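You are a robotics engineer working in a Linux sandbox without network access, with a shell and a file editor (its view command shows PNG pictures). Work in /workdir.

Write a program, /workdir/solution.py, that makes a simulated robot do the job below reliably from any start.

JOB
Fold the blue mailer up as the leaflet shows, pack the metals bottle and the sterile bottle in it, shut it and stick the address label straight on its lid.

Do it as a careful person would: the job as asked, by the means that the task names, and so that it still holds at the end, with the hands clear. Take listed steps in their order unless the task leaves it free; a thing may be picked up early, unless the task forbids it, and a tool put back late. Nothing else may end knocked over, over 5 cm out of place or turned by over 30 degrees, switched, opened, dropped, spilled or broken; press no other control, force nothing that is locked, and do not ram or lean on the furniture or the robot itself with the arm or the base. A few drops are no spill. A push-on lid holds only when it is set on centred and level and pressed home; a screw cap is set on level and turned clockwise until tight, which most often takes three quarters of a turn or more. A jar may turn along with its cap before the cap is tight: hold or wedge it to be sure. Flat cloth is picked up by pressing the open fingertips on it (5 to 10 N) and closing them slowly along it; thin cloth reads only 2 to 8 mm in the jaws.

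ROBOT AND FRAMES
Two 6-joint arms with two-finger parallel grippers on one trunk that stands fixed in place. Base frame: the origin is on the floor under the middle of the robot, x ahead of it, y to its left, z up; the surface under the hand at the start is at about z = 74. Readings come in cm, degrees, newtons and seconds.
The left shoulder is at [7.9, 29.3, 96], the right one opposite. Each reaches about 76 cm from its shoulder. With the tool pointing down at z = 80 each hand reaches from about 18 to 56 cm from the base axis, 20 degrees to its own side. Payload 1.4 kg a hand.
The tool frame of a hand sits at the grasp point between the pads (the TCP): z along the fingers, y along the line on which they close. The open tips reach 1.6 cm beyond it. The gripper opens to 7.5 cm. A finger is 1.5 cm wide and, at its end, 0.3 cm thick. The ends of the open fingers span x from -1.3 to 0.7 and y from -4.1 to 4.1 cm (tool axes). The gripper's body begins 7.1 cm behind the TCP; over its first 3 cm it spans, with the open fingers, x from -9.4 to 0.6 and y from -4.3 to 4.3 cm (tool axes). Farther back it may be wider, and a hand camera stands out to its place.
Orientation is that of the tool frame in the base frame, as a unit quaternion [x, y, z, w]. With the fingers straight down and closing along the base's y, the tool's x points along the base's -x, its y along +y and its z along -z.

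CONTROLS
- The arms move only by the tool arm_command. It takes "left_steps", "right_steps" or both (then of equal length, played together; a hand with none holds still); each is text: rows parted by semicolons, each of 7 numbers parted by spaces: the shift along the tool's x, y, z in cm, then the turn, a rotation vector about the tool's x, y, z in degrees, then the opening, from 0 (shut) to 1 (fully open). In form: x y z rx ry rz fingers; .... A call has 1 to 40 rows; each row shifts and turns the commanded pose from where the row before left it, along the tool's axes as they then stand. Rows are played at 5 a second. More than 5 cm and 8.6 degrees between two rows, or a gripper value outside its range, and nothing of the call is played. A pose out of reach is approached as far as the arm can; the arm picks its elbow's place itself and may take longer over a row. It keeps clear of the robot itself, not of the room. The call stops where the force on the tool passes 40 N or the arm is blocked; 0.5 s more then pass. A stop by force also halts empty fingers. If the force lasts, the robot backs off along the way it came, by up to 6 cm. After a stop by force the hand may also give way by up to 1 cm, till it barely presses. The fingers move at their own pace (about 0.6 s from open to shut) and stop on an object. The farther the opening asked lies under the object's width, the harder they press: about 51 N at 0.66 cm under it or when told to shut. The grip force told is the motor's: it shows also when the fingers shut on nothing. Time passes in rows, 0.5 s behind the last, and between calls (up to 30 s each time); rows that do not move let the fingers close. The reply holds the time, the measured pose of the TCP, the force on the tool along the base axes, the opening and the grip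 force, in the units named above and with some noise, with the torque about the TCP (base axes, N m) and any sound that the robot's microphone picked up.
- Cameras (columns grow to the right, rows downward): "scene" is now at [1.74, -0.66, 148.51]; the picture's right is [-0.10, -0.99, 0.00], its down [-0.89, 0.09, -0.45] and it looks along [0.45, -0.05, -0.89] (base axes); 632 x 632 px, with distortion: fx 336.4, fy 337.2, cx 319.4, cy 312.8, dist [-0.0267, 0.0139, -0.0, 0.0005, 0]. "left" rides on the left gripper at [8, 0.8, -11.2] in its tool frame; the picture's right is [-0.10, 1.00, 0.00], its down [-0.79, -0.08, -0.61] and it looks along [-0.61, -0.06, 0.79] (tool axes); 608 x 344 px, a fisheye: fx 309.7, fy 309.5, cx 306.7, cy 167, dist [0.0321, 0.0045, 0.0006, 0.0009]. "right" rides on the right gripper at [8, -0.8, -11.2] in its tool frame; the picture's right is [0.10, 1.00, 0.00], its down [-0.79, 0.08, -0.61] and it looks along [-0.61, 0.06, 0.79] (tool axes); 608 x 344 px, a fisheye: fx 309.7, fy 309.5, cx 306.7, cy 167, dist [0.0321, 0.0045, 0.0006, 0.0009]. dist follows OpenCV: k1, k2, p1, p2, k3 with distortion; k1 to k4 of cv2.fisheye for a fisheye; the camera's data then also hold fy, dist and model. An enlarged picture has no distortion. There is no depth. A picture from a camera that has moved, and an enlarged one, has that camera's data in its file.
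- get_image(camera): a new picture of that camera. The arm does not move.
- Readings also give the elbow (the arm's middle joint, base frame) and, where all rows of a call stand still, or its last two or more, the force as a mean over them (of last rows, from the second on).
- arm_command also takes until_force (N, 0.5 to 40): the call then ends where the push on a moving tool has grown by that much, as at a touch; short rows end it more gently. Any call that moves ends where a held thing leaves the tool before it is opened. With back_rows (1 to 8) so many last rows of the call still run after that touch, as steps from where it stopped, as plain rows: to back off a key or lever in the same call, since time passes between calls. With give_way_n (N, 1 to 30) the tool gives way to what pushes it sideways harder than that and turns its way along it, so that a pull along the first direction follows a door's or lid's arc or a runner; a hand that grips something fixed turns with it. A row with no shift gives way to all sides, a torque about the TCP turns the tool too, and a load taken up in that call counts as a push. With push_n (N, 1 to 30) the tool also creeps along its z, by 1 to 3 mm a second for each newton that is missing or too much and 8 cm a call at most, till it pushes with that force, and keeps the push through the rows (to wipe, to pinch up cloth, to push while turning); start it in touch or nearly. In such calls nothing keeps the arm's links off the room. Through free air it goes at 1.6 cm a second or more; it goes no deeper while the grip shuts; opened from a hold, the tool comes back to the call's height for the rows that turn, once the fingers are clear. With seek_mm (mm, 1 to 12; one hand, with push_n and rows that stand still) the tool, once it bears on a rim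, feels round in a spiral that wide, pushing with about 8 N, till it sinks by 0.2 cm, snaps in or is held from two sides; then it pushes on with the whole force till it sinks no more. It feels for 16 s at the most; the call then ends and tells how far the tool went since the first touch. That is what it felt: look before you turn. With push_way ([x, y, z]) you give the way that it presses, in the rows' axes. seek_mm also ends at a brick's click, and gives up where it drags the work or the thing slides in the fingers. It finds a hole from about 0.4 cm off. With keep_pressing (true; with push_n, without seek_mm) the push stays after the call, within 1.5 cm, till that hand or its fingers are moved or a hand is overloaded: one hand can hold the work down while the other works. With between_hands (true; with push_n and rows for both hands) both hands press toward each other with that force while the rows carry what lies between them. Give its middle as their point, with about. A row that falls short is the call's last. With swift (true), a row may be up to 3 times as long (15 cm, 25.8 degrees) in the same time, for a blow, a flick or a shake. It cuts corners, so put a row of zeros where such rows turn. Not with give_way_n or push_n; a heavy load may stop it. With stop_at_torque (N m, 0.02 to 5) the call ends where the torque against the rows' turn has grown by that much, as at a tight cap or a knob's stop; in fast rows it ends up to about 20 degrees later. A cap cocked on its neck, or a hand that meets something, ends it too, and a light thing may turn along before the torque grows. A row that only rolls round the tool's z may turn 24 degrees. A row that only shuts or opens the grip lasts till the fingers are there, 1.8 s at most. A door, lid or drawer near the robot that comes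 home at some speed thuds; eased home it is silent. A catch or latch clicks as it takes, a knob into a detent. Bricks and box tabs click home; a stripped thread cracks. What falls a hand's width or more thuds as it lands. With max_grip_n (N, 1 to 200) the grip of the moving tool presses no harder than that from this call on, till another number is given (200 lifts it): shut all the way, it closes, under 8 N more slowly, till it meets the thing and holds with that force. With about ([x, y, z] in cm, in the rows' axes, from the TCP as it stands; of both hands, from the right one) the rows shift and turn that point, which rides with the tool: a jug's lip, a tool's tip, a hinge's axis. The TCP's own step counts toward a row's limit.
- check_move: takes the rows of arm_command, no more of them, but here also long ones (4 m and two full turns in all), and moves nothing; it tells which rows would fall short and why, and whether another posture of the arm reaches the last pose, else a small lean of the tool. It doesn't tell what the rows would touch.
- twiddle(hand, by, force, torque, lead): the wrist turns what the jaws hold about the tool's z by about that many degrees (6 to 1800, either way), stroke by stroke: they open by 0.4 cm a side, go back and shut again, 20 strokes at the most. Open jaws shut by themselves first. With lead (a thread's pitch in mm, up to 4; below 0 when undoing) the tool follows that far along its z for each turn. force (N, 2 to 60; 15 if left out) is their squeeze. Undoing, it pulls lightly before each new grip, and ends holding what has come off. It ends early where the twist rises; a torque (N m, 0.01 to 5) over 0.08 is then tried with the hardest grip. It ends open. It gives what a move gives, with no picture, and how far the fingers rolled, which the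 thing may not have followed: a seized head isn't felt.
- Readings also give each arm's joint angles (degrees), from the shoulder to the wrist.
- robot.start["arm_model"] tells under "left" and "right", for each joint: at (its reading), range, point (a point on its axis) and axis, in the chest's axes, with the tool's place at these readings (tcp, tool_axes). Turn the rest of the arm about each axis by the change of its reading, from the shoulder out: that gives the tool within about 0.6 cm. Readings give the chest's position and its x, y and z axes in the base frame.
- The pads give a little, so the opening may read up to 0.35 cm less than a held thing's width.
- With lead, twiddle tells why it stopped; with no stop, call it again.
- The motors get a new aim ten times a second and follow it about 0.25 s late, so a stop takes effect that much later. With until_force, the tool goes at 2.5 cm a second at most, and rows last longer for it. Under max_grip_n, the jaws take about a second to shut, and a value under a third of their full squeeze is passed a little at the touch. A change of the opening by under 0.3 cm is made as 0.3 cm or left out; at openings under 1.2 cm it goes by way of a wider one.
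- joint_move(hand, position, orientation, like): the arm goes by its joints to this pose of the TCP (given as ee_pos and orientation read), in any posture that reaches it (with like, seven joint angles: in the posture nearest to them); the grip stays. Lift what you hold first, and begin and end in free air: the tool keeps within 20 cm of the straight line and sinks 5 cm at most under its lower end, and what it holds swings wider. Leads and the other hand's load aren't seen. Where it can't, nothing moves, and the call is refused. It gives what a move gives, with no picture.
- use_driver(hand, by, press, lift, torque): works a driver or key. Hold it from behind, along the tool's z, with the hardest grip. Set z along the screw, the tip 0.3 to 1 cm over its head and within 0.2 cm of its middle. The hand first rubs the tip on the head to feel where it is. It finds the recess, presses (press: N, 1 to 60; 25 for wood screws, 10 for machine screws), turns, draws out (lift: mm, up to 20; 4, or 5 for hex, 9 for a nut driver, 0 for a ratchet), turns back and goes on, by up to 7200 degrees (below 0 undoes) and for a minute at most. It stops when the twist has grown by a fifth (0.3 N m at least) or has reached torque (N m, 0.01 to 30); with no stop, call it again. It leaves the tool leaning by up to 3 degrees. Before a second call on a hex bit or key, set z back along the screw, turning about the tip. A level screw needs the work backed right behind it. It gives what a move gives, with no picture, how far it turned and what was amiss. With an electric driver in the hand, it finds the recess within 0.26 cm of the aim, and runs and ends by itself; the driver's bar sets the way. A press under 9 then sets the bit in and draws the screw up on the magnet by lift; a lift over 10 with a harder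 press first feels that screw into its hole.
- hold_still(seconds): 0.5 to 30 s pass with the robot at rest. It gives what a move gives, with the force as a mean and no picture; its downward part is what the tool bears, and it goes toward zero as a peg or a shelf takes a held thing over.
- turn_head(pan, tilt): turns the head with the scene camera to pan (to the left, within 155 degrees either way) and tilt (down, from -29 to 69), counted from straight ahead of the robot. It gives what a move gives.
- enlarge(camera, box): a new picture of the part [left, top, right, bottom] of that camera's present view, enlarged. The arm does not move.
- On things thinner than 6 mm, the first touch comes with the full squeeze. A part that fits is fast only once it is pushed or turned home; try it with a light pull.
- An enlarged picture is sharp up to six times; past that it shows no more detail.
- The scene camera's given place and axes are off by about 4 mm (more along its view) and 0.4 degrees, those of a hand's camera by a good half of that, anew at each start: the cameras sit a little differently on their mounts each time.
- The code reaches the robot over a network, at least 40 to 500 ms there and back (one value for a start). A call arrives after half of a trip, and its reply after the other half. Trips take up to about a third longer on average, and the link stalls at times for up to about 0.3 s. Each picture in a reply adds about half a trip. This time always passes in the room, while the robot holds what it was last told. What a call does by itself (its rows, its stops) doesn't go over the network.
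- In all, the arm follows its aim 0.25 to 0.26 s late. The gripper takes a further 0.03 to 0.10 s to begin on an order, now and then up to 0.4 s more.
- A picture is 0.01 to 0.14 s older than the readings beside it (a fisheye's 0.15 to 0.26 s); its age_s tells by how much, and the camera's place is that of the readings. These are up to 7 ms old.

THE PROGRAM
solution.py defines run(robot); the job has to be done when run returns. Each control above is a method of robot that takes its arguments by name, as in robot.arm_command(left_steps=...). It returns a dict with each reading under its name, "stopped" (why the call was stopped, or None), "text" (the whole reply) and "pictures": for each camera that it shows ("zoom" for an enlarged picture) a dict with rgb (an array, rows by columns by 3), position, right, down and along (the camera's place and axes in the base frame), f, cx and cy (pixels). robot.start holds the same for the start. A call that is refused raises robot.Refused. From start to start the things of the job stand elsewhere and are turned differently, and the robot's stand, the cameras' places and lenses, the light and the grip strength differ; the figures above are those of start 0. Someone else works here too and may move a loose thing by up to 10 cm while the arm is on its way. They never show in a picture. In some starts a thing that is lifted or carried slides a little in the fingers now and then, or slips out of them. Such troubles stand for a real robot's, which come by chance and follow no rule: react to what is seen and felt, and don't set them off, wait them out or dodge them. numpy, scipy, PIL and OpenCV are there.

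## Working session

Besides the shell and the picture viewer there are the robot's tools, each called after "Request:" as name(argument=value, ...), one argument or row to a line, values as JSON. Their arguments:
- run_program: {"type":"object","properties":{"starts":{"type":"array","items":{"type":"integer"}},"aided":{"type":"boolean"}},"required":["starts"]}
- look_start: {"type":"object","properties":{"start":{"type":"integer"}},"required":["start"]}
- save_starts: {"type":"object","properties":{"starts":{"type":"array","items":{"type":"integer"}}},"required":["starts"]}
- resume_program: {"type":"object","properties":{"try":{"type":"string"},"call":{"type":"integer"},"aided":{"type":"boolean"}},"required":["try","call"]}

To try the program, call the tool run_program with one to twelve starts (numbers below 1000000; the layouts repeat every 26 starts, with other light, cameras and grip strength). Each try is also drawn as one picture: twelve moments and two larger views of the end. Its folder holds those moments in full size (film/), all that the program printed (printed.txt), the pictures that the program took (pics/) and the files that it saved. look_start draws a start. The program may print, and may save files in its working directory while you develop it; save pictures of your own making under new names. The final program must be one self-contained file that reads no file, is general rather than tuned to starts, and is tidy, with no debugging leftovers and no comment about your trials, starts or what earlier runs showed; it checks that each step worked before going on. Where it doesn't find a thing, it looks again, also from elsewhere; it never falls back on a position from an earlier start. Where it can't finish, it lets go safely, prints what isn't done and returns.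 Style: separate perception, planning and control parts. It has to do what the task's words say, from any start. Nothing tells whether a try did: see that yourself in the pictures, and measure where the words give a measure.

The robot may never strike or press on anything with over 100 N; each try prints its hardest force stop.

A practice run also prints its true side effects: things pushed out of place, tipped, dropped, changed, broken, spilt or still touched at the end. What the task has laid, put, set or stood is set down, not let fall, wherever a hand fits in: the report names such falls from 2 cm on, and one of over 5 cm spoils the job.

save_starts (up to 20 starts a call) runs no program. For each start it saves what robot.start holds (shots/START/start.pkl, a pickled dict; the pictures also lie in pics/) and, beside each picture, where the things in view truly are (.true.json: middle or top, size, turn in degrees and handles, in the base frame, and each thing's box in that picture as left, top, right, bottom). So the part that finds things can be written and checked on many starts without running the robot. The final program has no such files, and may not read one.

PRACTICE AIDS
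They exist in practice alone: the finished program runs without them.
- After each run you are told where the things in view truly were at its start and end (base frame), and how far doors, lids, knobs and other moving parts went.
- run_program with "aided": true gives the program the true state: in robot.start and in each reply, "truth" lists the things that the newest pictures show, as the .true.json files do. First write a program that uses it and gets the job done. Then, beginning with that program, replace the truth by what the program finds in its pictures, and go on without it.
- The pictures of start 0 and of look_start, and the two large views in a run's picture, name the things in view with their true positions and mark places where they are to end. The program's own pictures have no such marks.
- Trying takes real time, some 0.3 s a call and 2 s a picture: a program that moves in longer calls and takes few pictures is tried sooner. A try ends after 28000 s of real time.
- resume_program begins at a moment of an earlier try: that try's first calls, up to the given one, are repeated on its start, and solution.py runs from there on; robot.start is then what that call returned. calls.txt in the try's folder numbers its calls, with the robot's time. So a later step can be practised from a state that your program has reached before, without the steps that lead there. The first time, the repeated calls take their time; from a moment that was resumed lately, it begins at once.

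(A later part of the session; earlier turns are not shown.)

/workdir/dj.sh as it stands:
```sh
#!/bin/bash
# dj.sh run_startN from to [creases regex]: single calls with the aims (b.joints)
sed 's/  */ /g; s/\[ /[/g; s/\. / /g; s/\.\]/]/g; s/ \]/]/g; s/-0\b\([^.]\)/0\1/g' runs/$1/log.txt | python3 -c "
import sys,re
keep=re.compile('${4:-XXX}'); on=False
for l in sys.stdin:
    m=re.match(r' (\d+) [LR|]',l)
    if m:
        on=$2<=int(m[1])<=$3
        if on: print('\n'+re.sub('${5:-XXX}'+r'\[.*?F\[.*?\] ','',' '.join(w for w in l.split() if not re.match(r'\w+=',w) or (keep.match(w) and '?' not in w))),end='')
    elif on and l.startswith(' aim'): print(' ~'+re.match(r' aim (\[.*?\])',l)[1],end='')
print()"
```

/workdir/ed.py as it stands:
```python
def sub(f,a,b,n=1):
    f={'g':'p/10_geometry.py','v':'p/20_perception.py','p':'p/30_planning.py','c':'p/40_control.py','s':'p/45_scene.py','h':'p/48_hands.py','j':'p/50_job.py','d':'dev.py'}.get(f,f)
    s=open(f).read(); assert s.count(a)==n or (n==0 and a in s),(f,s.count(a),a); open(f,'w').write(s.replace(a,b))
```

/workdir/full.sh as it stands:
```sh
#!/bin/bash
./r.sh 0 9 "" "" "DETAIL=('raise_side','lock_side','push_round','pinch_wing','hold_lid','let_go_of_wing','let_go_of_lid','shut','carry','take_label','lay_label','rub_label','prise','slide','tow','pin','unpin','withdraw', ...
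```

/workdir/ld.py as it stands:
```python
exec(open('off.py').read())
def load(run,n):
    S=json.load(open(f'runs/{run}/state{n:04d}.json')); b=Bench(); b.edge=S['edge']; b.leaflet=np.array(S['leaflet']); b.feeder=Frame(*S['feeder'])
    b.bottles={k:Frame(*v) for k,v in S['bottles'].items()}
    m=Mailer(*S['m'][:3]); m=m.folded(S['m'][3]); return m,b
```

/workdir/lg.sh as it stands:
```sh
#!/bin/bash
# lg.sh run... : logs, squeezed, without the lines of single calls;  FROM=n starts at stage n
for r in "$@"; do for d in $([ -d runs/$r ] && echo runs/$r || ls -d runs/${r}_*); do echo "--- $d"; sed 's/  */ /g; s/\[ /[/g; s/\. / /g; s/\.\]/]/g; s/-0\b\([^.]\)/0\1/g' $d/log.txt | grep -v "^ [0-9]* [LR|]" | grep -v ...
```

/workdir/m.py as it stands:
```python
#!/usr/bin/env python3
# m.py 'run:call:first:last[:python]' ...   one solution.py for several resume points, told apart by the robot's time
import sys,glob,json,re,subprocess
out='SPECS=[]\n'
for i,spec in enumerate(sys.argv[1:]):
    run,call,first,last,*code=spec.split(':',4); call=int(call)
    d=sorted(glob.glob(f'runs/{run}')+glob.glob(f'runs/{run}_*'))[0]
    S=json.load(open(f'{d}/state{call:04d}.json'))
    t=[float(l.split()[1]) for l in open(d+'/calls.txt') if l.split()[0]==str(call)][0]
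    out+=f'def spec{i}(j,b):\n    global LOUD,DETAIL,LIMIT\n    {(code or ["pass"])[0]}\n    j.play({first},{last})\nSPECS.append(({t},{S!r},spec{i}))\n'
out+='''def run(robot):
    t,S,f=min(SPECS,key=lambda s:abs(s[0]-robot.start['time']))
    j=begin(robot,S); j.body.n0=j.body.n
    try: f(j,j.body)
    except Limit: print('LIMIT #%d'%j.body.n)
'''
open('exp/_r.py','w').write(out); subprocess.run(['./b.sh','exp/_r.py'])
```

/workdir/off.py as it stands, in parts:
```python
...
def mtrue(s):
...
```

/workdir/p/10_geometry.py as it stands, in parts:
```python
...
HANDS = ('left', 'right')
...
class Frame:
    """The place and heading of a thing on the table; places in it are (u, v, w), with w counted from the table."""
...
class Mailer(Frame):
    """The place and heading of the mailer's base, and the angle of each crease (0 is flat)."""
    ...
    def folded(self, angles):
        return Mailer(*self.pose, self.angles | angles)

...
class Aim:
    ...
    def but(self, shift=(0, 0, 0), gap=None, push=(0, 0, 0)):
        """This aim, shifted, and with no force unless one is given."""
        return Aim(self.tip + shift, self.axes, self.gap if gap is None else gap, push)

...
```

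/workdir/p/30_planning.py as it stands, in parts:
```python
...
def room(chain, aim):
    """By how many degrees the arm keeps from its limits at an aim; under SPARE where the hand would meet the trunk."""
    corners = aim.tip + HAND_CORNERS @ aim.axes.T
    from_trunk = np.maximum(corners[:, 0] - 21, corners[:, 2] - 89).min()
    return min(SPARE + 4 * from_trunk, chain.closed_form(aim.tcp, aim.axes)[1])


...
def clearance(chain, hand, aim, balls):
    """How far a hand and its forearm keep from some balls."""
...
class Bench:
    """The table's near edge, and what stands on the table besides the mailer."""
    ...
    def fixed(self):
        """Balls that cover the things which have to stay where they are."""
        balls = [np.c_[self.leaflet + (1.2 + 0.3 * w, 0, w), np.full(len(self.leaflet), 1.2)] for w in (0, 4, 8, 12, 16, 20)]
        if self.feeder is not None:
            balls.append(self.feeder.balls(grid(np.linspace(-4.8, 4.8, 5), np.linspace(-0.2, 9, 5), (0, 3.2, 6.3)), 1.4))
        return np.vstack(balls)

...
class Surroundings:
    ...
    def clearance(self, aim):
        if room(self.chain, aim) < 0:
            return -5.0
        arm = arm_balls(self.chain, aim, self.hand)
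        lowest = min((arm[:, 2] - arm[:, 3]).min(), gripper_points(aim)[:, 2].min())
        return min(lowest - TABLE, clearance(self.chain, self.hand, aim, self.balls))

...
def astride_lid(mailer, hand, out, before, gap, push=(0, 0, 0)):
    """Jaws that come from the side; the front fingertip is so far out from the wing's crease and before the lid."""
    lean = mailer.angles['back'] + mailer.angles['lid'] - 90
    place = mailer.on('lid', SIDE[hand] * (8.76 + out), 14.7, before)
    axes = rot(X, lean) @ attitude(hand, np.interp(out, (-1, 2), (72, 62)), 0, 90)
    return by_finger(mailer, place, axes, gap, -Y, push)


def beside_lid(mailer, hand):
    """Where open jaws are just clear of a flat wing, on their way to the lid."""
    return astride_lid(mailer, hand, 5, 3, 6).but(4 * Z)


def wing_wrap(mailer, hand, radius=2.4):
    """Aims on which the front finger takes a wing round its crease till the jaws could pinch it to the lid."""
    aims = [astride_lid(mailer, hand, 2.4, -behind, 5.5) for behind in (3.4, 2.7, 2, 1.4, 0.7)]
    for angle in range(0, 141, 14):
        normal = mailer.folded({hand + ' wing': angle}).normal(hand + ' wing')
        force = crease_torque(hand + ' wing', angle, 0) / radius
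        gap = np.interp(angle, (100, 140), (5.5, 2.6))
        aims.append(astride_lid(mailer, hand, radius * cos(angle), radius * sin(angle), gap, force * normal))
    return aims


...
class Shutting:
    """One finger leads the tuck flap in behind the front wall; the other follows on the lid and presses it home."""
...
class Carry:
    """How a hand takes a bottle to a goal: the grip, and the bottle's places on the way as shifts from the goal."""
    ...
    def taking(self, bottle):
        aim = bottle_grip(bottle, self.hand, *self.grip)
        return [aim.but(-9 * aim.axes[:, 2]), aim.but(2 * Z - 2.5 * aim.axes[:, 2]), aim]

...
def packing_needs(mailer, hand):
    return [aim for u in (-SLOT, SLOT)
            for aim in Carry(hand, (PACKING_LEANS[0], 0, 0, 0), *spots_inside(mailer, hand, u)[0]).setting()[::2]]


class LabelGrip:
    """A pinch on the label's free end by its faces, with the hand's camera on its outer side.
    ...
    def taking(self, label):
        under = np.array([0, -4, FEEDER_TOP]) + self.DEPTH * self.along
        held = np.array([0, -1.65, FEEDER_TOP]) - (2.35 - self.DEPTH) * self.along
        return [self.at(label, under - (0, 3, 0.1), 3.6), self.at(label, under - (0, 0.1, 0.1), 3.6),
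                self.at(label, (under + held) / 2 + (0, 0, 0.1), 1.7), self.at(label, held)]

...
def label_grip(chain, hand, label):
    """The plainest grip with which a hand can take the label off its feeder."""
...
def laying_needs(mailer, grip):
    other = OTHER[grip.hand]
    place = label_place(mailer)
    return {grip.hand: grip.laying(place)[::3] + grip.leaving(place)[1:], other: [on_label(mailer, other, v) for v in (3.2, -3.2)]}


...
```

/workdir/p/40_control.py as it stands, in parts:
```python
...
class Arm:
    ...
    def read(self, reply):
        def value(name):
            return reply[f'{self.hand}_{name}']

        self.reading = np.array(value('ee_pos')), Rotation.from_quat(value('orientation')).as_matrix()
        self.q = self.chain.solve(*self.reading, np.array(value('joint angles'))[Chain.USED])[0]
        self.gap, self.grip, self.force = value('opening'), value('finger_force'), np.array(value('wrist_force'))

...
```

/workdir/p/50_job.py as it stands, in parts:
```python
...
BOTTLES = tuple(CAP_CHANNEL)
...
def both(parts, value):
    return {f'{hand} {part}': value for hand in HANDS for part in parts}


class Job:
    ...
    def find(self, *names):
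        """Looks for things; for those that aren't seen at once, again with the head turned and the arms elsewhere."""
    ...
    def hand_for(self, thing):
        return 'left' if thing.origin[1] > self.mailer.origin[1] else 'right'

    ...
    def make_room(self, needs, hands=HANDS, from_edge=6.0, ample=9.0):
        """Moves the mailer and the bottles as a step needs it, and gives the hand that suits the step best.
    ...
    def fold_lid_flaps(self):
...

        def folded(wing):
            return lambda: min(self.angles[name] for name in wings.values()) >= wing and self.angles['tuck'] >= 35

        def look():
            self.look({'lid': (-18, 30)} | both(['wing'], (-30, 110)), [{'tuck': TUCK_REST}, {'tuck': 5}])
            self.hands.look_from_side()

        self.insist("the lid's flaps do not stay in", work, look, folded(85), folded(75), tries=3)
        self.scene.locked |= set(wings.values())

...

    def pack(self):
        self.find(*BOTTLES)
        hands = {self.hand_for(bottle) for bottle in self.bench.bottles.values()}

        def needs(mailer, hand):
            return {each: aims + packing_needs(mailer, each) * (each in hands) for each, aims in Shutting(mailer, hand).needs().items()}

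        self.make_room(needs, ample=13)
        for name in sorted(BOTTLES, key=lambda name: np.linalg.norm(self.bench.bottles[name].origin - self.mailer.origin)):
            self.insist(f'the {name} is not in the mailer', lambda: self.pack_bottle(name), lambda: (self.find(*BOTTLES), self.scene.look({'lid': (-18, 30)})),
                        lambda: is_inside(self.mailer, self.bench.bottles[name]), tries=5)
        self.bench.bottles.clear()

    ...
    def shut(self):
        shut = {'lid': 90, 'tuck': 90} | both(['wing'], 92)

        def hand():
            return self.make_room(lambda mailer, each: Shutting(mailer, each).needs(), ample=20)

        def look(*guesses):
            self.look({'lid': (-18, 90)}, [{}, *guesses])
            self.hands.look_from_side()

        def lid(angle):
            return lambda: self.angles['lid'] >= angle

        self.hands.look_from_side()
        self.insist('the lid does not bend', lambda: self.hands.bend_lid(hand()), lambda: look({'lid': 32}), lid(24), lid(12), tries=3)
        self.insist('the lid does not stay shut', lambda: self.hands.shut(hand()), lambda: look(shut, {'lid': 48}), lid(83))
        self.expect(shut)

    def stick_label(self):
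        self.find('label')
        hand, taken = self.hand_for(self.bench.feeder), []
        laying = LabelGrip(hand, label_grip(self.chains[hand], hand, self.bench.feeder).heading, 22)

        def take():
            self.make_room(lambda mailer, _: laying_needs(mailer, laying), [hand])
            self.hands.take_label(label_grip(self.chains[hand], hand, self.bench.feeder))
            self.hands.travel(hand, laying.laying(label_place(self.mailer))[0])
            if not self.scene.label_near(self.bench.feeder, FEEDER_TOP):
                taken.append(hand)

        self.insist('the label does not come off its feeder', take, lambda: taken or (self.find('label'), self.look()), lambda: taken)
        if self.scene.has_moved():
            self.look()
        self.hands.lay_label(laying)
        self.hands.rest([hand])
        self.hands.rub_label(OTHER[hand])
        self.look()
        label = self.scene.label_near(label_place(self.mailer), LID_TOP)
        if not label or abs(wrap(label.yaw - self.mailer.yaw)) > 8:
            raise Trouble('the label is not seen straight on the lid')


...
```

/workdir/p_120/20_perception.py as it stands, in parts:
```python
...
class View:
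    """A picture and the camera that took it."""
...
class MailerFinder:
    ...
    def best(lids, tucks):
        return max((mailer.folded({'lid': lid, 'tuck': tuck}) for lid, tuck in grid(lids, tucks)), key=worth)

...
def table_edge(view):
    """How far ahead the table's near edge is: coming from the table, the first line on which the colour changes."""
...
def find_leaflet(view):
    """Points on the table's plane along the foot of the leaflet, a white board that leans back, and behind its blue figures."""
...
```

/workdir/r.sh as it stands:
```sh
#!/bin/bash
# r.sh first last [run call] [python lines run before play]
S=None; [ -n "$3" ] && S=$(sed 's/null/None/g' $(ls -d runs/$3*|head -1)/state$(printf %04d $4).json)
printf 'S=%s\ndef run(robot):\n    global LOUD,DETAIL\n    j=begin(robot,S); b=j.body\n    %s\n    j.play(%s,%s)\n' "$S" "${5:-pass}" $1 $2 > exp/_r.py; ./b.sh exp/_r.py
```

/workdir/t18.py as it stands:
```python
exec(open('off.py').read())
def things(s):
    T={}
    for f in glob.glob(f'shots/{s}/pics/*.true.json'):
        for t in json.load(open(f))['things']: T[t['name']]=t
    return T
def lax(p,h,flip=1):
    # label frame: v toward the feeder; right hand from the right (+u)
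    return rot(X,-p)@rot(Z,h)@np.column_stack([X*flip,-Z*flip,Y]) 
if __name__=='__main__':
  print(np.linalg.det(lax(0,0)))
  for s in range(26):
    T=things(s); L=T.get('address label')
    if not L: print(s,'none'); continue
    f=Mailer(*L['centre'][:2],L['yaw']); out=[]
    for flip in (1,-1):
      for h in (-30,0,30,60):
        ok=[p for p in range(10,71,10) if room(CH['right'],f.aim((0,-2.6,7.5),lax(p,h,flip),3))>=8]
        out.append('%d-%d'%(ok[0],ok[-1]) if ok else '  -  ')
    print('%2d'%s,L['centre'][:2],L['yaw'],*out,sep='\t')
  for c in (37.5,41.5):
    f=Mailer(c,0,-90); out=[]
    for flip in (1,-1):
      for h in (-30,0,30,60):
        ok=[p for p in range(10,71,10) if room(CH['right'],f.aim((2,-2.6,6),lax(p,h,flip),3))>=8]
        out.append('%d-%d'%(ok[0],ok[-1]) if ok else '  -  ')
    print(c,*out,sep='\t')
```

```bash
cd /workdir && cat > t57.py <<'EOF'
exec(open('ld.py').read())
for x in (40,42,44,46):
    print(x,*['y%d:'%y+' '.join('%d'%min(room(CH['right'],a) for a in laying_needs(Mailer(x,y,-90),LabelGrip('right',hd,22))['right']) for hd in (-30,-20,-10)) for y in (-4,0,4,8,12)],sep='  ')
exec(open('t18.py').read().split('def lax')[0])
T=things(2); S=pickle.load(open(f'shots/2/start.pkl','rb')); v=View(S['pictures']['scene']); B=Bench(); B.edge=table_edge(v); B.leaflet=find_leaflet(v)[0]; fr=lambda k:Frame(*T[k]['centre'][:2],T[k]['yaw'])
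B.feeder=fr('address label'); b=fr('sterile bottle'); print(B.leaflet[B.leaflet[:,0].argmin()], mtrue(2).pose)
for lean in (0,15,30,45):
  for end in (0,180):
    print(lean,end,[ (ask,[int(room(CH['left'],a)) for a in Carry('left',(lean,end,ask,0),None,None).taking(b)]) for ask in (-30,0,30)], round(min(clearance(CH['left'],'left',a,B.fixed()) for a in Carry('left',(lean,end,0,0),None,None).taking(b)),1))
EOF
python3 t57.py
```

```text
40  y-4:1 2 5  y0:1 2 5  y4:-6 2 5  y8:-25 2 5  y12:-60 -10 5
42  y-4:9 10 13  y0:9 10 13  y4:-3 10 13  y8:-26 10 13  y12:-61 -10 13
44  y-4:16 17 20  y0:16 17 20  y4:0 17 20  y8:-28 17 20  y12:-64 -9 20
46  y-4:17 20 26  y0:16 19 24  y4:2 18 23  y8:-30 18 22  y12:-66 -11 21
[50. 55. 74.] [ 39.  -13.9 -94.1]
0 0 [(-30, [2, 9, 13]), (0, [-11, -3, 0]), (30, [-17, -10, -5])] -1.2
0 180 [(-30, [10, 10, 10]), (0, [-20, -20, -20]), (30, [-53, -53, -53])] -1.2
15 0 [(-30, [23, 28, 31]), (0, [34, 35, 37]), (30, [39, 39, 39])] -1.0
15 180 [(-30, [-5, 4, 5]), (0, [-26, -25, -24]), (30, [-54, -54, -54])] -1.2
30 0 [(-30, [31, 39, 44]), (0, [57, 62, 68]), (30, [70, 73, 71])] -0.9
30 180 [(-30, [-34, -15, -7]), (0, [-72, -43, -31]), (30, [-89, -56, -55])] -1.2
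45 0 [(-30, [32, 40, 43]), (0, [53, 56, 57]), (30, [47, 57, 62])] -0.8
45 180 [(-30, [-71, -44, -33]), (0, [-129, -89, -73]), (30, [-156, -109, -91])] -1.1
```

```bash
cd /workdir && grep -n "^def find_leaflet" -A32 p/20_perception.py; cat > t58.py <<'EOF'
exec(open('ld.py').read())
for s in range(26):
    S=pickle.load(open(f'shots/{s}/start.pkl','rb')); v=View(S['pictures']['scene']); L=find_leaflet(v)[0]
    print(s,' '.join('%d'%L[np.abs(L[:,1]-y).argmin(),0] for y in range(-35,56,6)))
EOF
python3 t58.py
```

```text
372:def find_leaflet(view):
373-    """Points on the table's plane along the foot of the leaflet, a white board that leans back, and behind its blue figures."""
374-    picture, points = view.from_above((48, -35), (62, 95), 0.4)
375-    red, green, blue = (np.log(picture + 8) - table_colour(view)).transpose(2, 0, 1)
376-    white = ((red - green > 0.025) & (red + 4 * (red - green) > 0.22)).astype(np.uint8)
377-    white = cv2.morphologyEx(cv2.morphologyEx(white, cv2.MORPH_CLOSE, np.ones((3, 3))), cv2.MORPH_OPEN, np.ones((3, 3)))
378-    board = np.zeros_like(white)
379-    for outline in cv2.findContours(white, cv2.RETR_EXTERNAL, cv2.CHAIN_APPROX_SIMPLE)[0]:
380-        patch = cv2.morphologyEx(cv2.drawContours(0 * white, [outline], -1, 1, -1), cv2.MORPH_CLOSE, np.ones((1, 41)))
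381-        if patch[blue - red > 0.4].sum() > 30:
382-            board |= patch
383-    feet = [points[column.argmax(), i] for i, column in enumerate(board.T) if i % 5 == 0 and column.any()]
384-    return np.reshape(feet, (-1, 3)), points[(board > 0) & (blue - red > 0.3)]
385-
386-
387-def outline_marks(image, weight, half_width, ends, height, margins):
388-    """Marks for a level rectangle that is higher in an image than what lies round it."""
389-    marks = []
390-    for margin, sign in itertools.product(margins, (1, -1)):
391-        us = np.linspace(0.4 - half_width, half_width - 0.4, int(3 * half_width))
392-        vs = np.linspace(ends[0] + 0.4, ends[1] - 0.4, int(1.5 * (ends[1] - ends[0])))
393-        inset = sign * margin
394-        points = np.vstack([grid((inset - half_width, half_width - inset), vs, [height]),
395-                            grid(us, (ends[0] + inset, ends[1] - inset), [height])])
396-        marks.append((image, sign * weight / len(margins), points))
397-    return marks
398-
399-
400-def fit_marks(view, marks, guess, reach, turn):
401-    """The frame near a guess in which marks fit a picture best, and how well they do.
402-
403-    Each mark is an image, a weight and places in the frame; it scores the image's mean over these places.
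404-    """
0 104 104 104 104 75 75 76 77 78 78 106 106 106 108 108 108
1 100 100 100 86 80 81 81 81 81 81 81 105 105 105 105 105
2 63 63 63 63 63 63 63 63 63 63 56 59 59 57 54 50Traceback (most recent call last):
  File "/workdir/t58.py", line 4, in <module>
    print(s,' '.join('%d'%L[np.abs(L[:,1]-y).argmin(),0] for y in range(-35,56,6)))
            ~~~~~~~~^^^^^^^^^^^^^^^^^^^^^^^^^^^^^^^^^^^^^^^^^^^^^^^^^^^^^^^^^^^^^^
  File "/workdir/t58.py", line 4, in <genexpr>
    print(s,' '.join('%d'%L[np.abs(L[:,1]-y).argmin(),0] for y in range(-35,56,6)))
                            ~~~~~~~~~~~~~~~~~~~~~~~^^
ValueError: attempt to get argmin of an empty sequence
```

View /workdir/shots/2/pics/000_scene.png

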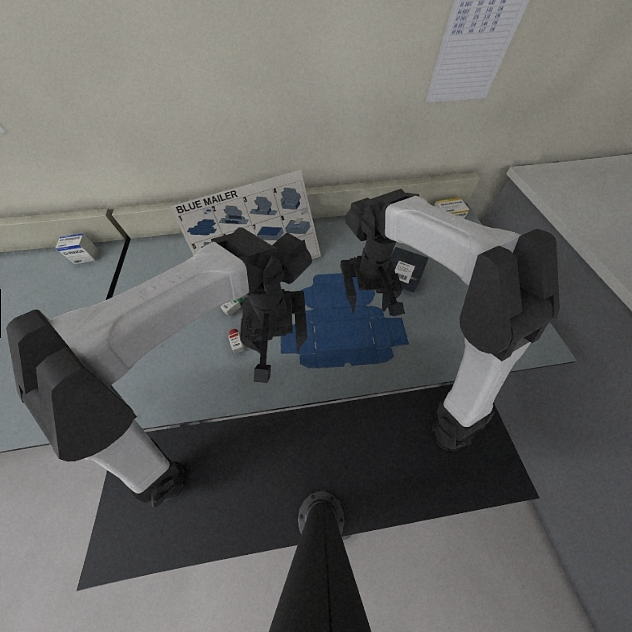

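```bash
cd /workdir && cat > e6.py <<'EOF'
exec(open('ed.py').read())
sub('j','''    def pack(self):
        self.find(*BOTTLES)
        hands = {self.hand_for(bottle) for bottle in self.bench.bottles.values()}

        def needs(mailer, hand):
            return {each: aims + packing_needs(mailer, each) * (each in hands) for each, aims in Shutting(mailer, hand).needs().items()}

        self.make_room(needs, ample=13)
''','''    def laying_grip(self):
        hand = self.hand_for(self.bench.feeder)
        return LabelGrip(hand, label_grip(self.chains[hand], hand, self.bench.feeder).heading, 22)

    def make_room_to_finish(self):
        """Puts the mailer where it can stay for the last three steps, and gives the hand that shuts it best."""
        laying, packing = self.laying_grip(), {self.hand_for(bottle) for bottle in self.bench.bottles.values()}

        def needs(mailer, hand):
            steps = Shutting(mailer, hand).needs(), laying_needs(mailer, laying)
            return {each: [aim for step in steps for aim in step[each]] + packing_needs(mailer, each) * (each in packing) for each in HANDS}

        return self.make_room(needs, ample=17)

    def pack(self):
        self.find(*BOTTLES)
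        self.make_room_to_finish()
''')
sub('j','''        shut = {'lid': 90, 'tuck': 90} | both(['wing'], 92)

        def hand():
            return self.make_room(lambda mailer, each: Shutting(mailer, each).needs(), ample=20)
''','''        shut, hand = {'lid': 90, 'tuck': 90} | both(['wing'], 92), self.make_room_to_finish
''')
sub('j','''        hand, taken = self.hand_for(self.bench.feeder), []
        laying = LabelGrip(hand, label_grip(self.chains[hand], hand, self.bench.feeder).heading, 22)
''','''        laying, taken = self.laying_grip(), []
        hand = laying.hand
''')
EOF
python3 e6.py; timeout 550 python3 t25.py 0 3 4 12 17 20 24 | cut -c1-250; ./m.py "120_start12:468:6:9:DETAIL=('shut','bend_lid','push_round','pinch_wing','hold_lid','let_go_of_wing'); j.on=('',); b.joints=True" "120_start1:470:6:9:DETAIL=('shut','bend_lid','push_round','pinch_wing','hold_lid','let_go_of_wing'); j.on=('',); b.joints=True"
```

```text
0 e29 ste(15, 0, 0, 0)>[ 45  52 -90] slide16/21[ 40   3 244] slide6/6[ 42   0 281] slide3/3[ 42   0 266] | sight[9, 9] slide3/3[ 44   2 266] met(34, 180, 15, 0)>[ 44  -1 446] ste(40, 0, 0, 0)>[ 45   5 266] 6s
3 e20 met(15, 0, 0, 0)>[ 45  52 -90] slide16/23[ 42  -2 -23] slide11/11[  40    4 -102] slide4/4[ 40   4 -85] | sight[9, 9] slide5/5[ 44  -2 -85] ste(40, 180, 0, 0)>[44 -5 95] met(40, 0, 0, 0)>[ 44   1 -85] 9s
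4 e25 slide6/6[  40    4 -101] slide3/3[ 40   4 -86] | sight[9, 9] slide5/5[ 44  -2 -86] met(40, 0, 0, 0)>[ 45  -5 -86] ste(40, 0, 0, 0)>[ 44   1 -86] 5s
12 e20 slide8/8[  34    0 -102] slide4/4[ 34   0 -85] | sight[8, 9] slide6/6[ 43   2 -85] met(40, 0, 0, 0)>[ 44  -1 -85] ste(40, 180, 0, 0)>[43  5 95] 8s
17 e19 slide4/4[ 35  -2 -86] | sight[9, 9] met(15, 0, 0, 0)>[ 45  52 -90] slide6/6[ 44  -2 -86] ste(0, 0, 30, 24)>[ 33  52 -60] ste(40, 0, 30, 0)>[ 44  -5 -86] met(40, 0, 0, 0)>[ 44   1 -86] 6s
20 e25 | sight[9, 9] slide5/5[ 44   6 -92] ste(40, 0, 0, 0)>[ 44   3 -92] met(40, 180, 15, 0)>[44  9 88] 4s
24 e36 slide8/8[ 48   4 -78] slide4/4[ 48   4 -95] | sight[9, 9] slide3/3[ 47   6 -95] met(40, 180, 0, 0)>[47  3 85] ste(40, 0, 0, 0)>[ 48   9 -95] 4s
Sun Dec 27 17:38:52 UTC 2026
```

Request:
resume_program(
  try="120_start12",
  call=468,
  aided=true,
)

```text
start 12: the program ran to its end; ended at 1509 s after 252 calls; force stops 0; side effects: none; picture: runs/123_start12/film.png
truly, at the start (base frame, cm): blue mailer middle [33.8, -8.6, 74.1], turned -50.0 degrees; metals bottle middle [47.0, 21.2, 75.7], turned -152.0 degrees; blue mailer inside top [34.1, -8.3, 74.2], turned -50.0 degrees; sterile bottle middle [37.1, 40.9, 75.7], turned 29.0 degrees; address label middle [38.4, -35.5, 81.5], turned -71.0 degrees; blue mailer front wall middle [27.8, -13.5, 74.1], turned to 0.0 degrees (shut 90.0, open 0.0); blue mailer right front ear middle [35.4, -22.4, 74.1], turned to -0.0 degrees (shut 90.0, open 0.0); blue mailer right outer wall middle [41.5, -17.9, 74.1], turned to 0.0 degrees (shut 90.0, open 0.0); blue mailer left front ear middle [20.5, -4.5, 74.1], turned to -0.0 degrees (shut 90.0, open 0.0); blue mailer back wall middle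 [39.8, -3.6, 74.1], turned to -0.0 degrees (shut 90.0, open 0.0); blue mailer left outer wall middle [26.1, 0.7, 74.1], turned to -0.0 degrees (shut 90.0, open 0.0); blue mailer right wall top middle [43.3, -20.0, 74.1], turned to 0.0 degrees (shut 90.0, open 0.0); blue mailer right back ear middle [47.1, -12.6, 74.1], turned to 0.0 degrees (shut 90.0, open 0.0); blue mailer right inner wall middle [45.0, -22.0, 74.1], turned to 0.0 degrees (shut 90.0, open 0.0); blue mailer left wall top middle [24.3, 2.8, 74.1], turned to 0.0 degrees (shut 90.0, open 0.0); blue mailer left back ear middle [32.2, 5.3, 74.1], turned to 0.0 degrees (shut 90.0, open 0.0)
truly, at the end (base frame, cm): blue mailer middle [44.9, 8.5, 74.1], turned -96.0 degrees; metals bottle middle [45.5, 5.5, 75.9], turned -94.0 degrees; sterile bottle middle [46.1, 11.2, 75.9], turned -93.0 degrees; address label middle [44.5, 6.9, 79.0], turned -95.0 degrees; label feeder middle [42.5, -34.1, 77.7], turned -71.0 degrees; blue mailer right wall top middle [44.0, -0.8, 79.1], turned to 95.8 degrees (shut 90.0, open 0.0); blue mailer right front ear middle [41.0, -0.5, 76.5], turned to 89.5 degrees (shut 90.0, open 0.0); blue mailer left front ear middle [42.8, 18.1, 76.5], turned to 89.5 degrees (shut 90.0, open 0.0); blue mailer left wall top middle [45.8, 17.8, 79.1], turned to 85.2 degrees (shut 90.0, open 0.0); blue mailer right outer wall middle [44.0, -1.0, 76.6], turned to 89.5 degrees (shut 90.0, open 0.0); blue mailer right lid wing middle [43.9, -0.1, 77.1], turned to 92.1 degrees (shut 90.0, open 0.0); blue mailer right inner wall middle [44.0, -0.5, 76.6], turned to 83.4 degrees (shut 90.0, open 0.0); blue mailer left outer wall middle [45.9, 18.1, 76.6], turned to 89.5 degrees (shut 90.0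, open 0.0); blue mailer left inner wall middle [45.8, 17.6, 76.7], turned to 94.0 degrees (shut 90.0, open 0.0); blue mailer left lid wing middle [45.6, 16.9, 77.1], turned to 101.1 degrees (shut 90.0, open 0.0); blue mailer front wall middle [39.6, 9.0, 76.6], turned to 89.3 degrees (shut 90.0, open 0.0)
truly, parts that move: blue mailer front wall turns from 90 (shut) to 0 (open) degrees: 0 at the start, 0 to 91 on the way, 89.3 at the end; blue mailer right front ear turns from 90 (shut) to 0 (open) degrees: -0 at the start, -0 to 89.5 on the way, 89.5 at the end; blue mailer right outer wall turns from 90 (shut) to 0 (open) degrees: 0 at the start, 0 to 89.5 on the way, 89.5 at the end; blue mailer left front ear turns from 90 (shut) to 0 (open) degrees: -0 at the start, -0 to 89.5 on the way, 89.5 at the end; blue mailer back wall turns from 90 (shut) to 0 (open) degrees: -0 at the start, -0 to 91.5 on the way, 91.2 at the end; blue mailer left outer wall turns from 90 (shut) to 0 (open) degrees: -0 at the start, -0 to 89.5 on the way, 89.5 at the end; blue mailer right wall top turns from 90 (shut) to 0 (open) degrees: 0 at the start, 0 to 96.7 on the way, 95.8 at the end; blue mailer right back ear turns from 90 (shut) to 0 (open) degrees: 0 at the start, 0 to 89.5 on the way, 89.5 at the end
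THROUGH #720
```

```bash
cd /workdir; ./lg.sh 123_start12; ./dj.sh 123_start12 486 517 'lid|tuck|W' | cut -c1-190
```

```text
--- runs/123_start12
== 6 folding the wings and the tuck flap
 tow#472-479 right -> [42 10 -89]
 look#482 (41.8 10.1 -89)d[0 0]+0 ov0.97 
 push_round#486-495 left tuck 0.0
 look#523 (44.6 9.3 -86)d[0.1 0 ]+1 ov0.97 LW=104(108) RW=24
 side#526 lid=0(2) tuck=52(54)
 look#558 (47.6 8.6 -82)d[0.1 0 ]+0 ov0.92 LW=104(109) RW=92(103)
 side#561 lid=1(2) tuck=52(57)
 done #561 t0 cpu15
== 7 packing the bottles
 find#566 metals [45 51 -92] d [-0.2 -0.4] -2
 find#567 sterile [33 52 -92] d [-0.1 -0.5] -3
 stray 0.07
 tow#567-574 left -> [45 8 -90]
 look#577 (44.8 8.1 -89)d[0.1 0 ]+1 ov0.96 RW=92(103)
 carry#577-589 metals left (34, 0, 0, 0) -> [45 5 -89]
 find#594 metals [46 5 -87] d [0.2 -0.1] 2
 find#595 sterile [33 52 -92] d [-0.1 -0.5] -3
 look#596 (44.8 8.1 -89)d[0.1 0 ]+1 ov0.92 
 stray 0.04
 carry#596-608 sterile left (15, 0, 0, 0) -> [45 52 -90]
 find#612 metals [46 5 -87] d [0.2 -0.1] 2
 find#613 sterile [45 51 -92] d [-0.2 -0.4] -2
 look#614 (44.8 8.1 -89)d[0.1 0 ]+1 ov0.92 
 stray 0.04
 carry#614-626 sterile left (40, 0, 0, 0) -> [45 11 -89]
 find#630 metals [46 5 -89] d [0.2 0 ] 1
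 find#631 sterile [46 11 -88] d [0.1 0 ] 1
 look#632 (45.2 8.1 -91)d[0 0.1]+1 ov0.92 LW=101(109)
 done #632 t0 cpu16
== 8 shutting the lid
 side#635 lid=-1(2) tuck=50(54)
 stray 0.05
 look#646 (45.3 7.9 -91)d[0.1 0 ]+0 ov0.97 lid=32 LW=101(109) RW=92(103)
 side#649 lid=32(32) tuck=52(48)
 shut#649-675 left
 look#678 (44.9 8.5 -95)d[0 0]+1 ov0.96 lid=91?(69) LW=101(92)
 side#681 lid=91(86) tuck=89?(81)
 done #681 t0 cpu16
== 9 sticking the label on
 label#686 exp [39 -35.5 290 ] 7.5 seen [38.8 -35.8 288.7] true [38.4, -35.5, 81.5] -71.0 0 on box [44.4 -1.9 7.5] 25
 find#686 label [39 -36 289] d [0.4 -0.3] 0
 take_label#686-693 (np.float64(-10.0), np.float64(55.0))
 label#695 exp [38.8 -35.8 288.7] 7.5 seen None true [44.4, 7.0, 85.6] -96.0 26 on box [1.5 -0.3 11.6] 0
 label#698 exp [44.9 6.5 -95.2] 10.4 seen [44.9 6.8 -96.6] true [44.4, 6.7, 84.9] -96.0 27 on box [1.8 -0.3 10.9] 0
 label#700 exp [44.9 6.5 -95.2] 10.4 seen [43.9 6.2 -95.2] true [44.3, 6.1, 84.3] -95.0 27 on box [2.4 -0.3 10.3] 1
 LACK right 0.4 [33 -18 91] 3.2 12.9
 look#719 (44.9 8.5 -95)d[0 0]+1 ov0.96 LW=101(92)
 label#720 exp [44.7 6.5 -95.3] 5.1 seen [44.5 6.9 -94.5] true [44.5, 6.9, 79.0] -95.0 2 on box [1.6 -0.2 5 ] 1
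 done #720 t0 cpu8

486 R[6.7 5.6 9.6]0.1/51 <72 F[0 5 0] | [0 0] 0 ~[6.6 5.4 9.5]
487 L[-3.1 10.2 22.4]0.0/37 <58 F[0 -8 -1] R[6.6 5.5 9.6]0.1/51 <72 F[0 5 0] | [-0.1 0] 0 ~[-3 10.1 22.4]
488 L[0.9 8.2 17.6]0.0/38 <55 F[-1 -2 0] R[6.6 5.5 9.6]0.1/51 <72 F[-1 3 0] | [-0.1 0] 0 ~[1 8.1 17.4]
489 L[0.9 6.5 18.1]0.0/37 <55 F[-1 7 0] R[6.6 5.5 9.5]0.1/51 <72 F[0 0 3] | [-0.1 0.1] 0 ~[1 6.5 18.4] ~[6.6 5.4 9.5]
490 L[0.8 5.2 18.3]0.0/38 <55 F[-1 7 0] R[6.5 4.9 9.7]0.1/50 <72 F[1 -2 -2] | [-0.1 -0.8] 2 tuck=8 ~[1 5.2 18.5] ~[6.6 5.4 9.5]
491 L[0.9 4.6 18.2]0.0/37 <55 F[-1 9 3] R[6.5 4.9 9.5]0.1/51 <73 F[2 -3 3] | [-0.2 -0.9] 2 tuck=18 ~[1 3.9 18.1] ~[6.6 5.4 9.5]
492 L[0.9 3.3 17.6]0.0/37 <54 F[-1 8 2] R[6.4 4.9 9.6]0.1/51 <73 F[0 2 -2] | [-0.2 -0.8] 2 tuck=45 ~[1 3.4 17.6] ~[6.6 5.4 9.5]
493 L[0.9 2.5 16.1]0.0/37 <52 F[0 7 3] R[6.5 5 9.5]0.1/51 <73 F[1 -8 0] | [-0.3 -0.8] 2 tuck=78 ~[1 2.7 16.4] ~[6.6 5.4 9.5]
494 L[0.9 2.6 14.9]0.0/37 <47 F[-1 3 4] R[6.4 5.2 9.6]0.1/51 <72 F[0 0 -5] | [-0.3 -0.5] 1 lid=3 tuck=102 ~[1 2.9 14.9] ~[6.6 5.4 9.5]
495 L[-3.1 4.5 22.8]0.0/37 <54 F[1 -6 -2] R[6.5 5.4 9.6]0.1/51 <72 F[-1 4 0] | [-0.3 -0.2] 0 tuck=52 ~[-3 4.5 22.8] ~[6.6 5.4 9.5]
496 L[-14.2 12.1 13.4]5.5/0 <62 F[3 -7 0] R[6.6 5.5 9.6]0.1/52 <72 F[-2 4 -1] | [-0.2 0] 0 tuck=52 ~[-14.2 12 13.4]
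497 L[-11.2 11.5 9.4]5.5/0 <62 F[-1 0 1] R[6.6 5.5 9.6]0.1/51 <72 F[-2 3 1] | [-0.2 0] 0 tuck=52 ~[-11.2 11.5 9.4]
498 L[-11.1 8.9 9.2]5.5/0 <62 F[-1 6 -1] R[6.5 5.3 9.6]0.1/51 <72 F[0 -1 3] | [-0.1 -0.1] 1 tuck=52 ~[-11.2 8.8 9.4] ~[6.6 5.4 9.5]
499 L[-10.6 6.6 9.4]5.5/0 <62 F[-4 6 -2] R[6.5 5.2 9.5]0.1/51 <72 F[3 -6 3] | [-0.1 -0.4] 1 tuck=52 ~[-10.5 6.5 9.5] ~[6.6 5.4 9.5]
500 L[-7.9 5.7 9.7]5.5/0 <71 F[-1 -1 1] R[6.6 5.5 9.5]0.1/51 <72 F[0 -1 2] | [0 0] 0 tuck=52 ~[-8.4 5.7 9.5] ~[6.6 5.4 9.5]
501 L[-7 5.7 9.6]2.6/0 <72 F[-3 3 -3] R[6.5 5.5 9.8]0.1/51 <73 F[0 4 -2] | [-0.2 0] 0 tuck=52 ~[-6.9 5.1 9.5] ~[6.6 5.4 9.5]
502 L[-6.6 5.1 9.6]0.4/51 <72 F[-2 1 1] R[6.6 5.4 9.6]0.1/51 <72 F[1 -1 4] | [0 -0.2] 1 tuck=52 ~[-6.6 5.2 9.5] ~[6.6 5.4 9.5]
505 L[-6.4 5.1 9.6]0.4/51 <72 F[-2 1 0] R[14.1 11.9 13.3]5.4/0 <62 F[0 -7 -1] | [0.3 0] 3 tuck=52 ~[14.2 12 13.4]
506 L[-6.4 5.1 9.6]0.4/51 <72 F[-1 1 0] R[11.4 11.6 9.4]5.4/0 <62 F[1 1 1] | [0.3 0.1] 3 tuck=52 ~[11.2 11.5 9.4]
507 L[-6.5 5.2 9.7]0.4/51 <72 F[2 -4 2] R[11.4 9.4 9.2]5.4/0 <62 F[0 6 -1] | [0.2 0.2] 3 tuck=52 ~[-6.6 5.2 9.5] ~[11.2 8.8 9.4]
508 L[-6.5 5 9.5]0.4/51 <72 F[-1 -1 3] R[10.9 7 9.4]5.4/0 <62 F[0 8 -2] | [0.3 -0.3] 2 tuck=52 ~[-6.6 5.2 9.5] ~[10.9 7 9.5]
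509 L[-6.3 5.4 9.6]0.4/51 <72 F[1 -3 0] R[7.9 4.7 9.9]5.4/0 <69 F[1 1 1] | [0.4 0.5] 2 tuck=52 ~[-6.6 5.2 9.5] ~[9 5.7 9.5]
510 L[-6.4 4.8 9.6]0.4/51 <72 F[-1 3 0] R[7.5 6.5 9.9]2.6/0 <72 F[2 -1 1] | [0.6 -0.3] 4 tuck=52 ~[-6.6 5.2 9.5] ~[6.9 5.1 9.5]
511 L[-6.4 4.8 9.6]0.4/51 <72 F[1 -3 2] R[6.9 6.3 9.9]2.6/0 <72 F[0 -2 3] | [0.6 -0.4] 4 tuck=52 ~[-6.6 5.2 9.5] ~[6.9 5.1 9.5]
512 L[-6.4 4.9 9.6]0.4/51 <72 F[3 -4 2] R[7 5.9 9.5]2.6/0 <72 F[1 -1 2] | [0.6 -0.3] 4 tuck=52 ~[-6.6 5.2 9.5] ~[6.9 5.1 9.5]
513 L[-6.4 5 9.6]0.4/52 <72 F[0 -1 -1] R[7 5.2 9.3]2.6/0 <72 F[2 -2 3] | [0.5 -0.1] 4 tuck=52 ~[-6.6 5.2 9.5] ~[6.9 5.1 9.5]
514 L[-6.5 5.4 9.5]0.4/51 <72 F[2 -5 2] R[6.7 5.8 9.9]0.2/22 <72 F[3 -2 3] | [0.2 0.3] 2 tuck=52 ~[-6.6 5.2 9.5] ~[6.6 5.2 9.5]
515 L[-6.6 5.4 9.5]0.4/51 <72 F[2 -4 1] R[7.3 6.5 9.8]2.6/0 <72 F[0 -5 2] | [0.3 0.4] 2 tuck=52 ~[7.5 5.6 9.5]
516 L[-6.6 5.5 9.5]0.4/51 <72 F[2 -5 2] R[11.3 6.6 9.2]5.5/0 <67 F[-3 5 -2] | [0.3 0.5] 3 tuck=52 ~[11.3 6.6 9.5]
517 L[-6.6 5.5 9.5]0.4/51 <72 F[2 -4 3] R[15.3 6.7 13.2]5.5/0 <67 F[-2 0 -4] | [0.3 0.5] 3 tuck=52 ~[15.3 6.6 13.5]
```

```bash
cd /workdir && cat > e7.py <<'EOF'
exec(open('ed.py').read())
sub('p','''SIDE[hand] * (8.76 + out), 14.7, before)''','''SIDE[hand] * (8.76 + out), 16, before)''')
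sub('p','''def wing_wrap(mailer, hand, radius=2.4):''','''def wing_wrap(mailer, hand, radius=2.2):''')
sub('p','''astride_lid(mailer, hand, 5, 3, 6).but(4 * Z)''','''astride_lid(mailer, hand, 5, 3, 6).but(3 * Z)''')
sub('j','''folded(85), folded(75), tries=3)''','''folded(85), folded(75))''')
EOF
python3 e7.py; sed -i "s/'shift')/'shift','bend_lid')/" full.sh; ./full.sh
```

```text
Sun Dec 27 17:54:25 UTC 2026
```

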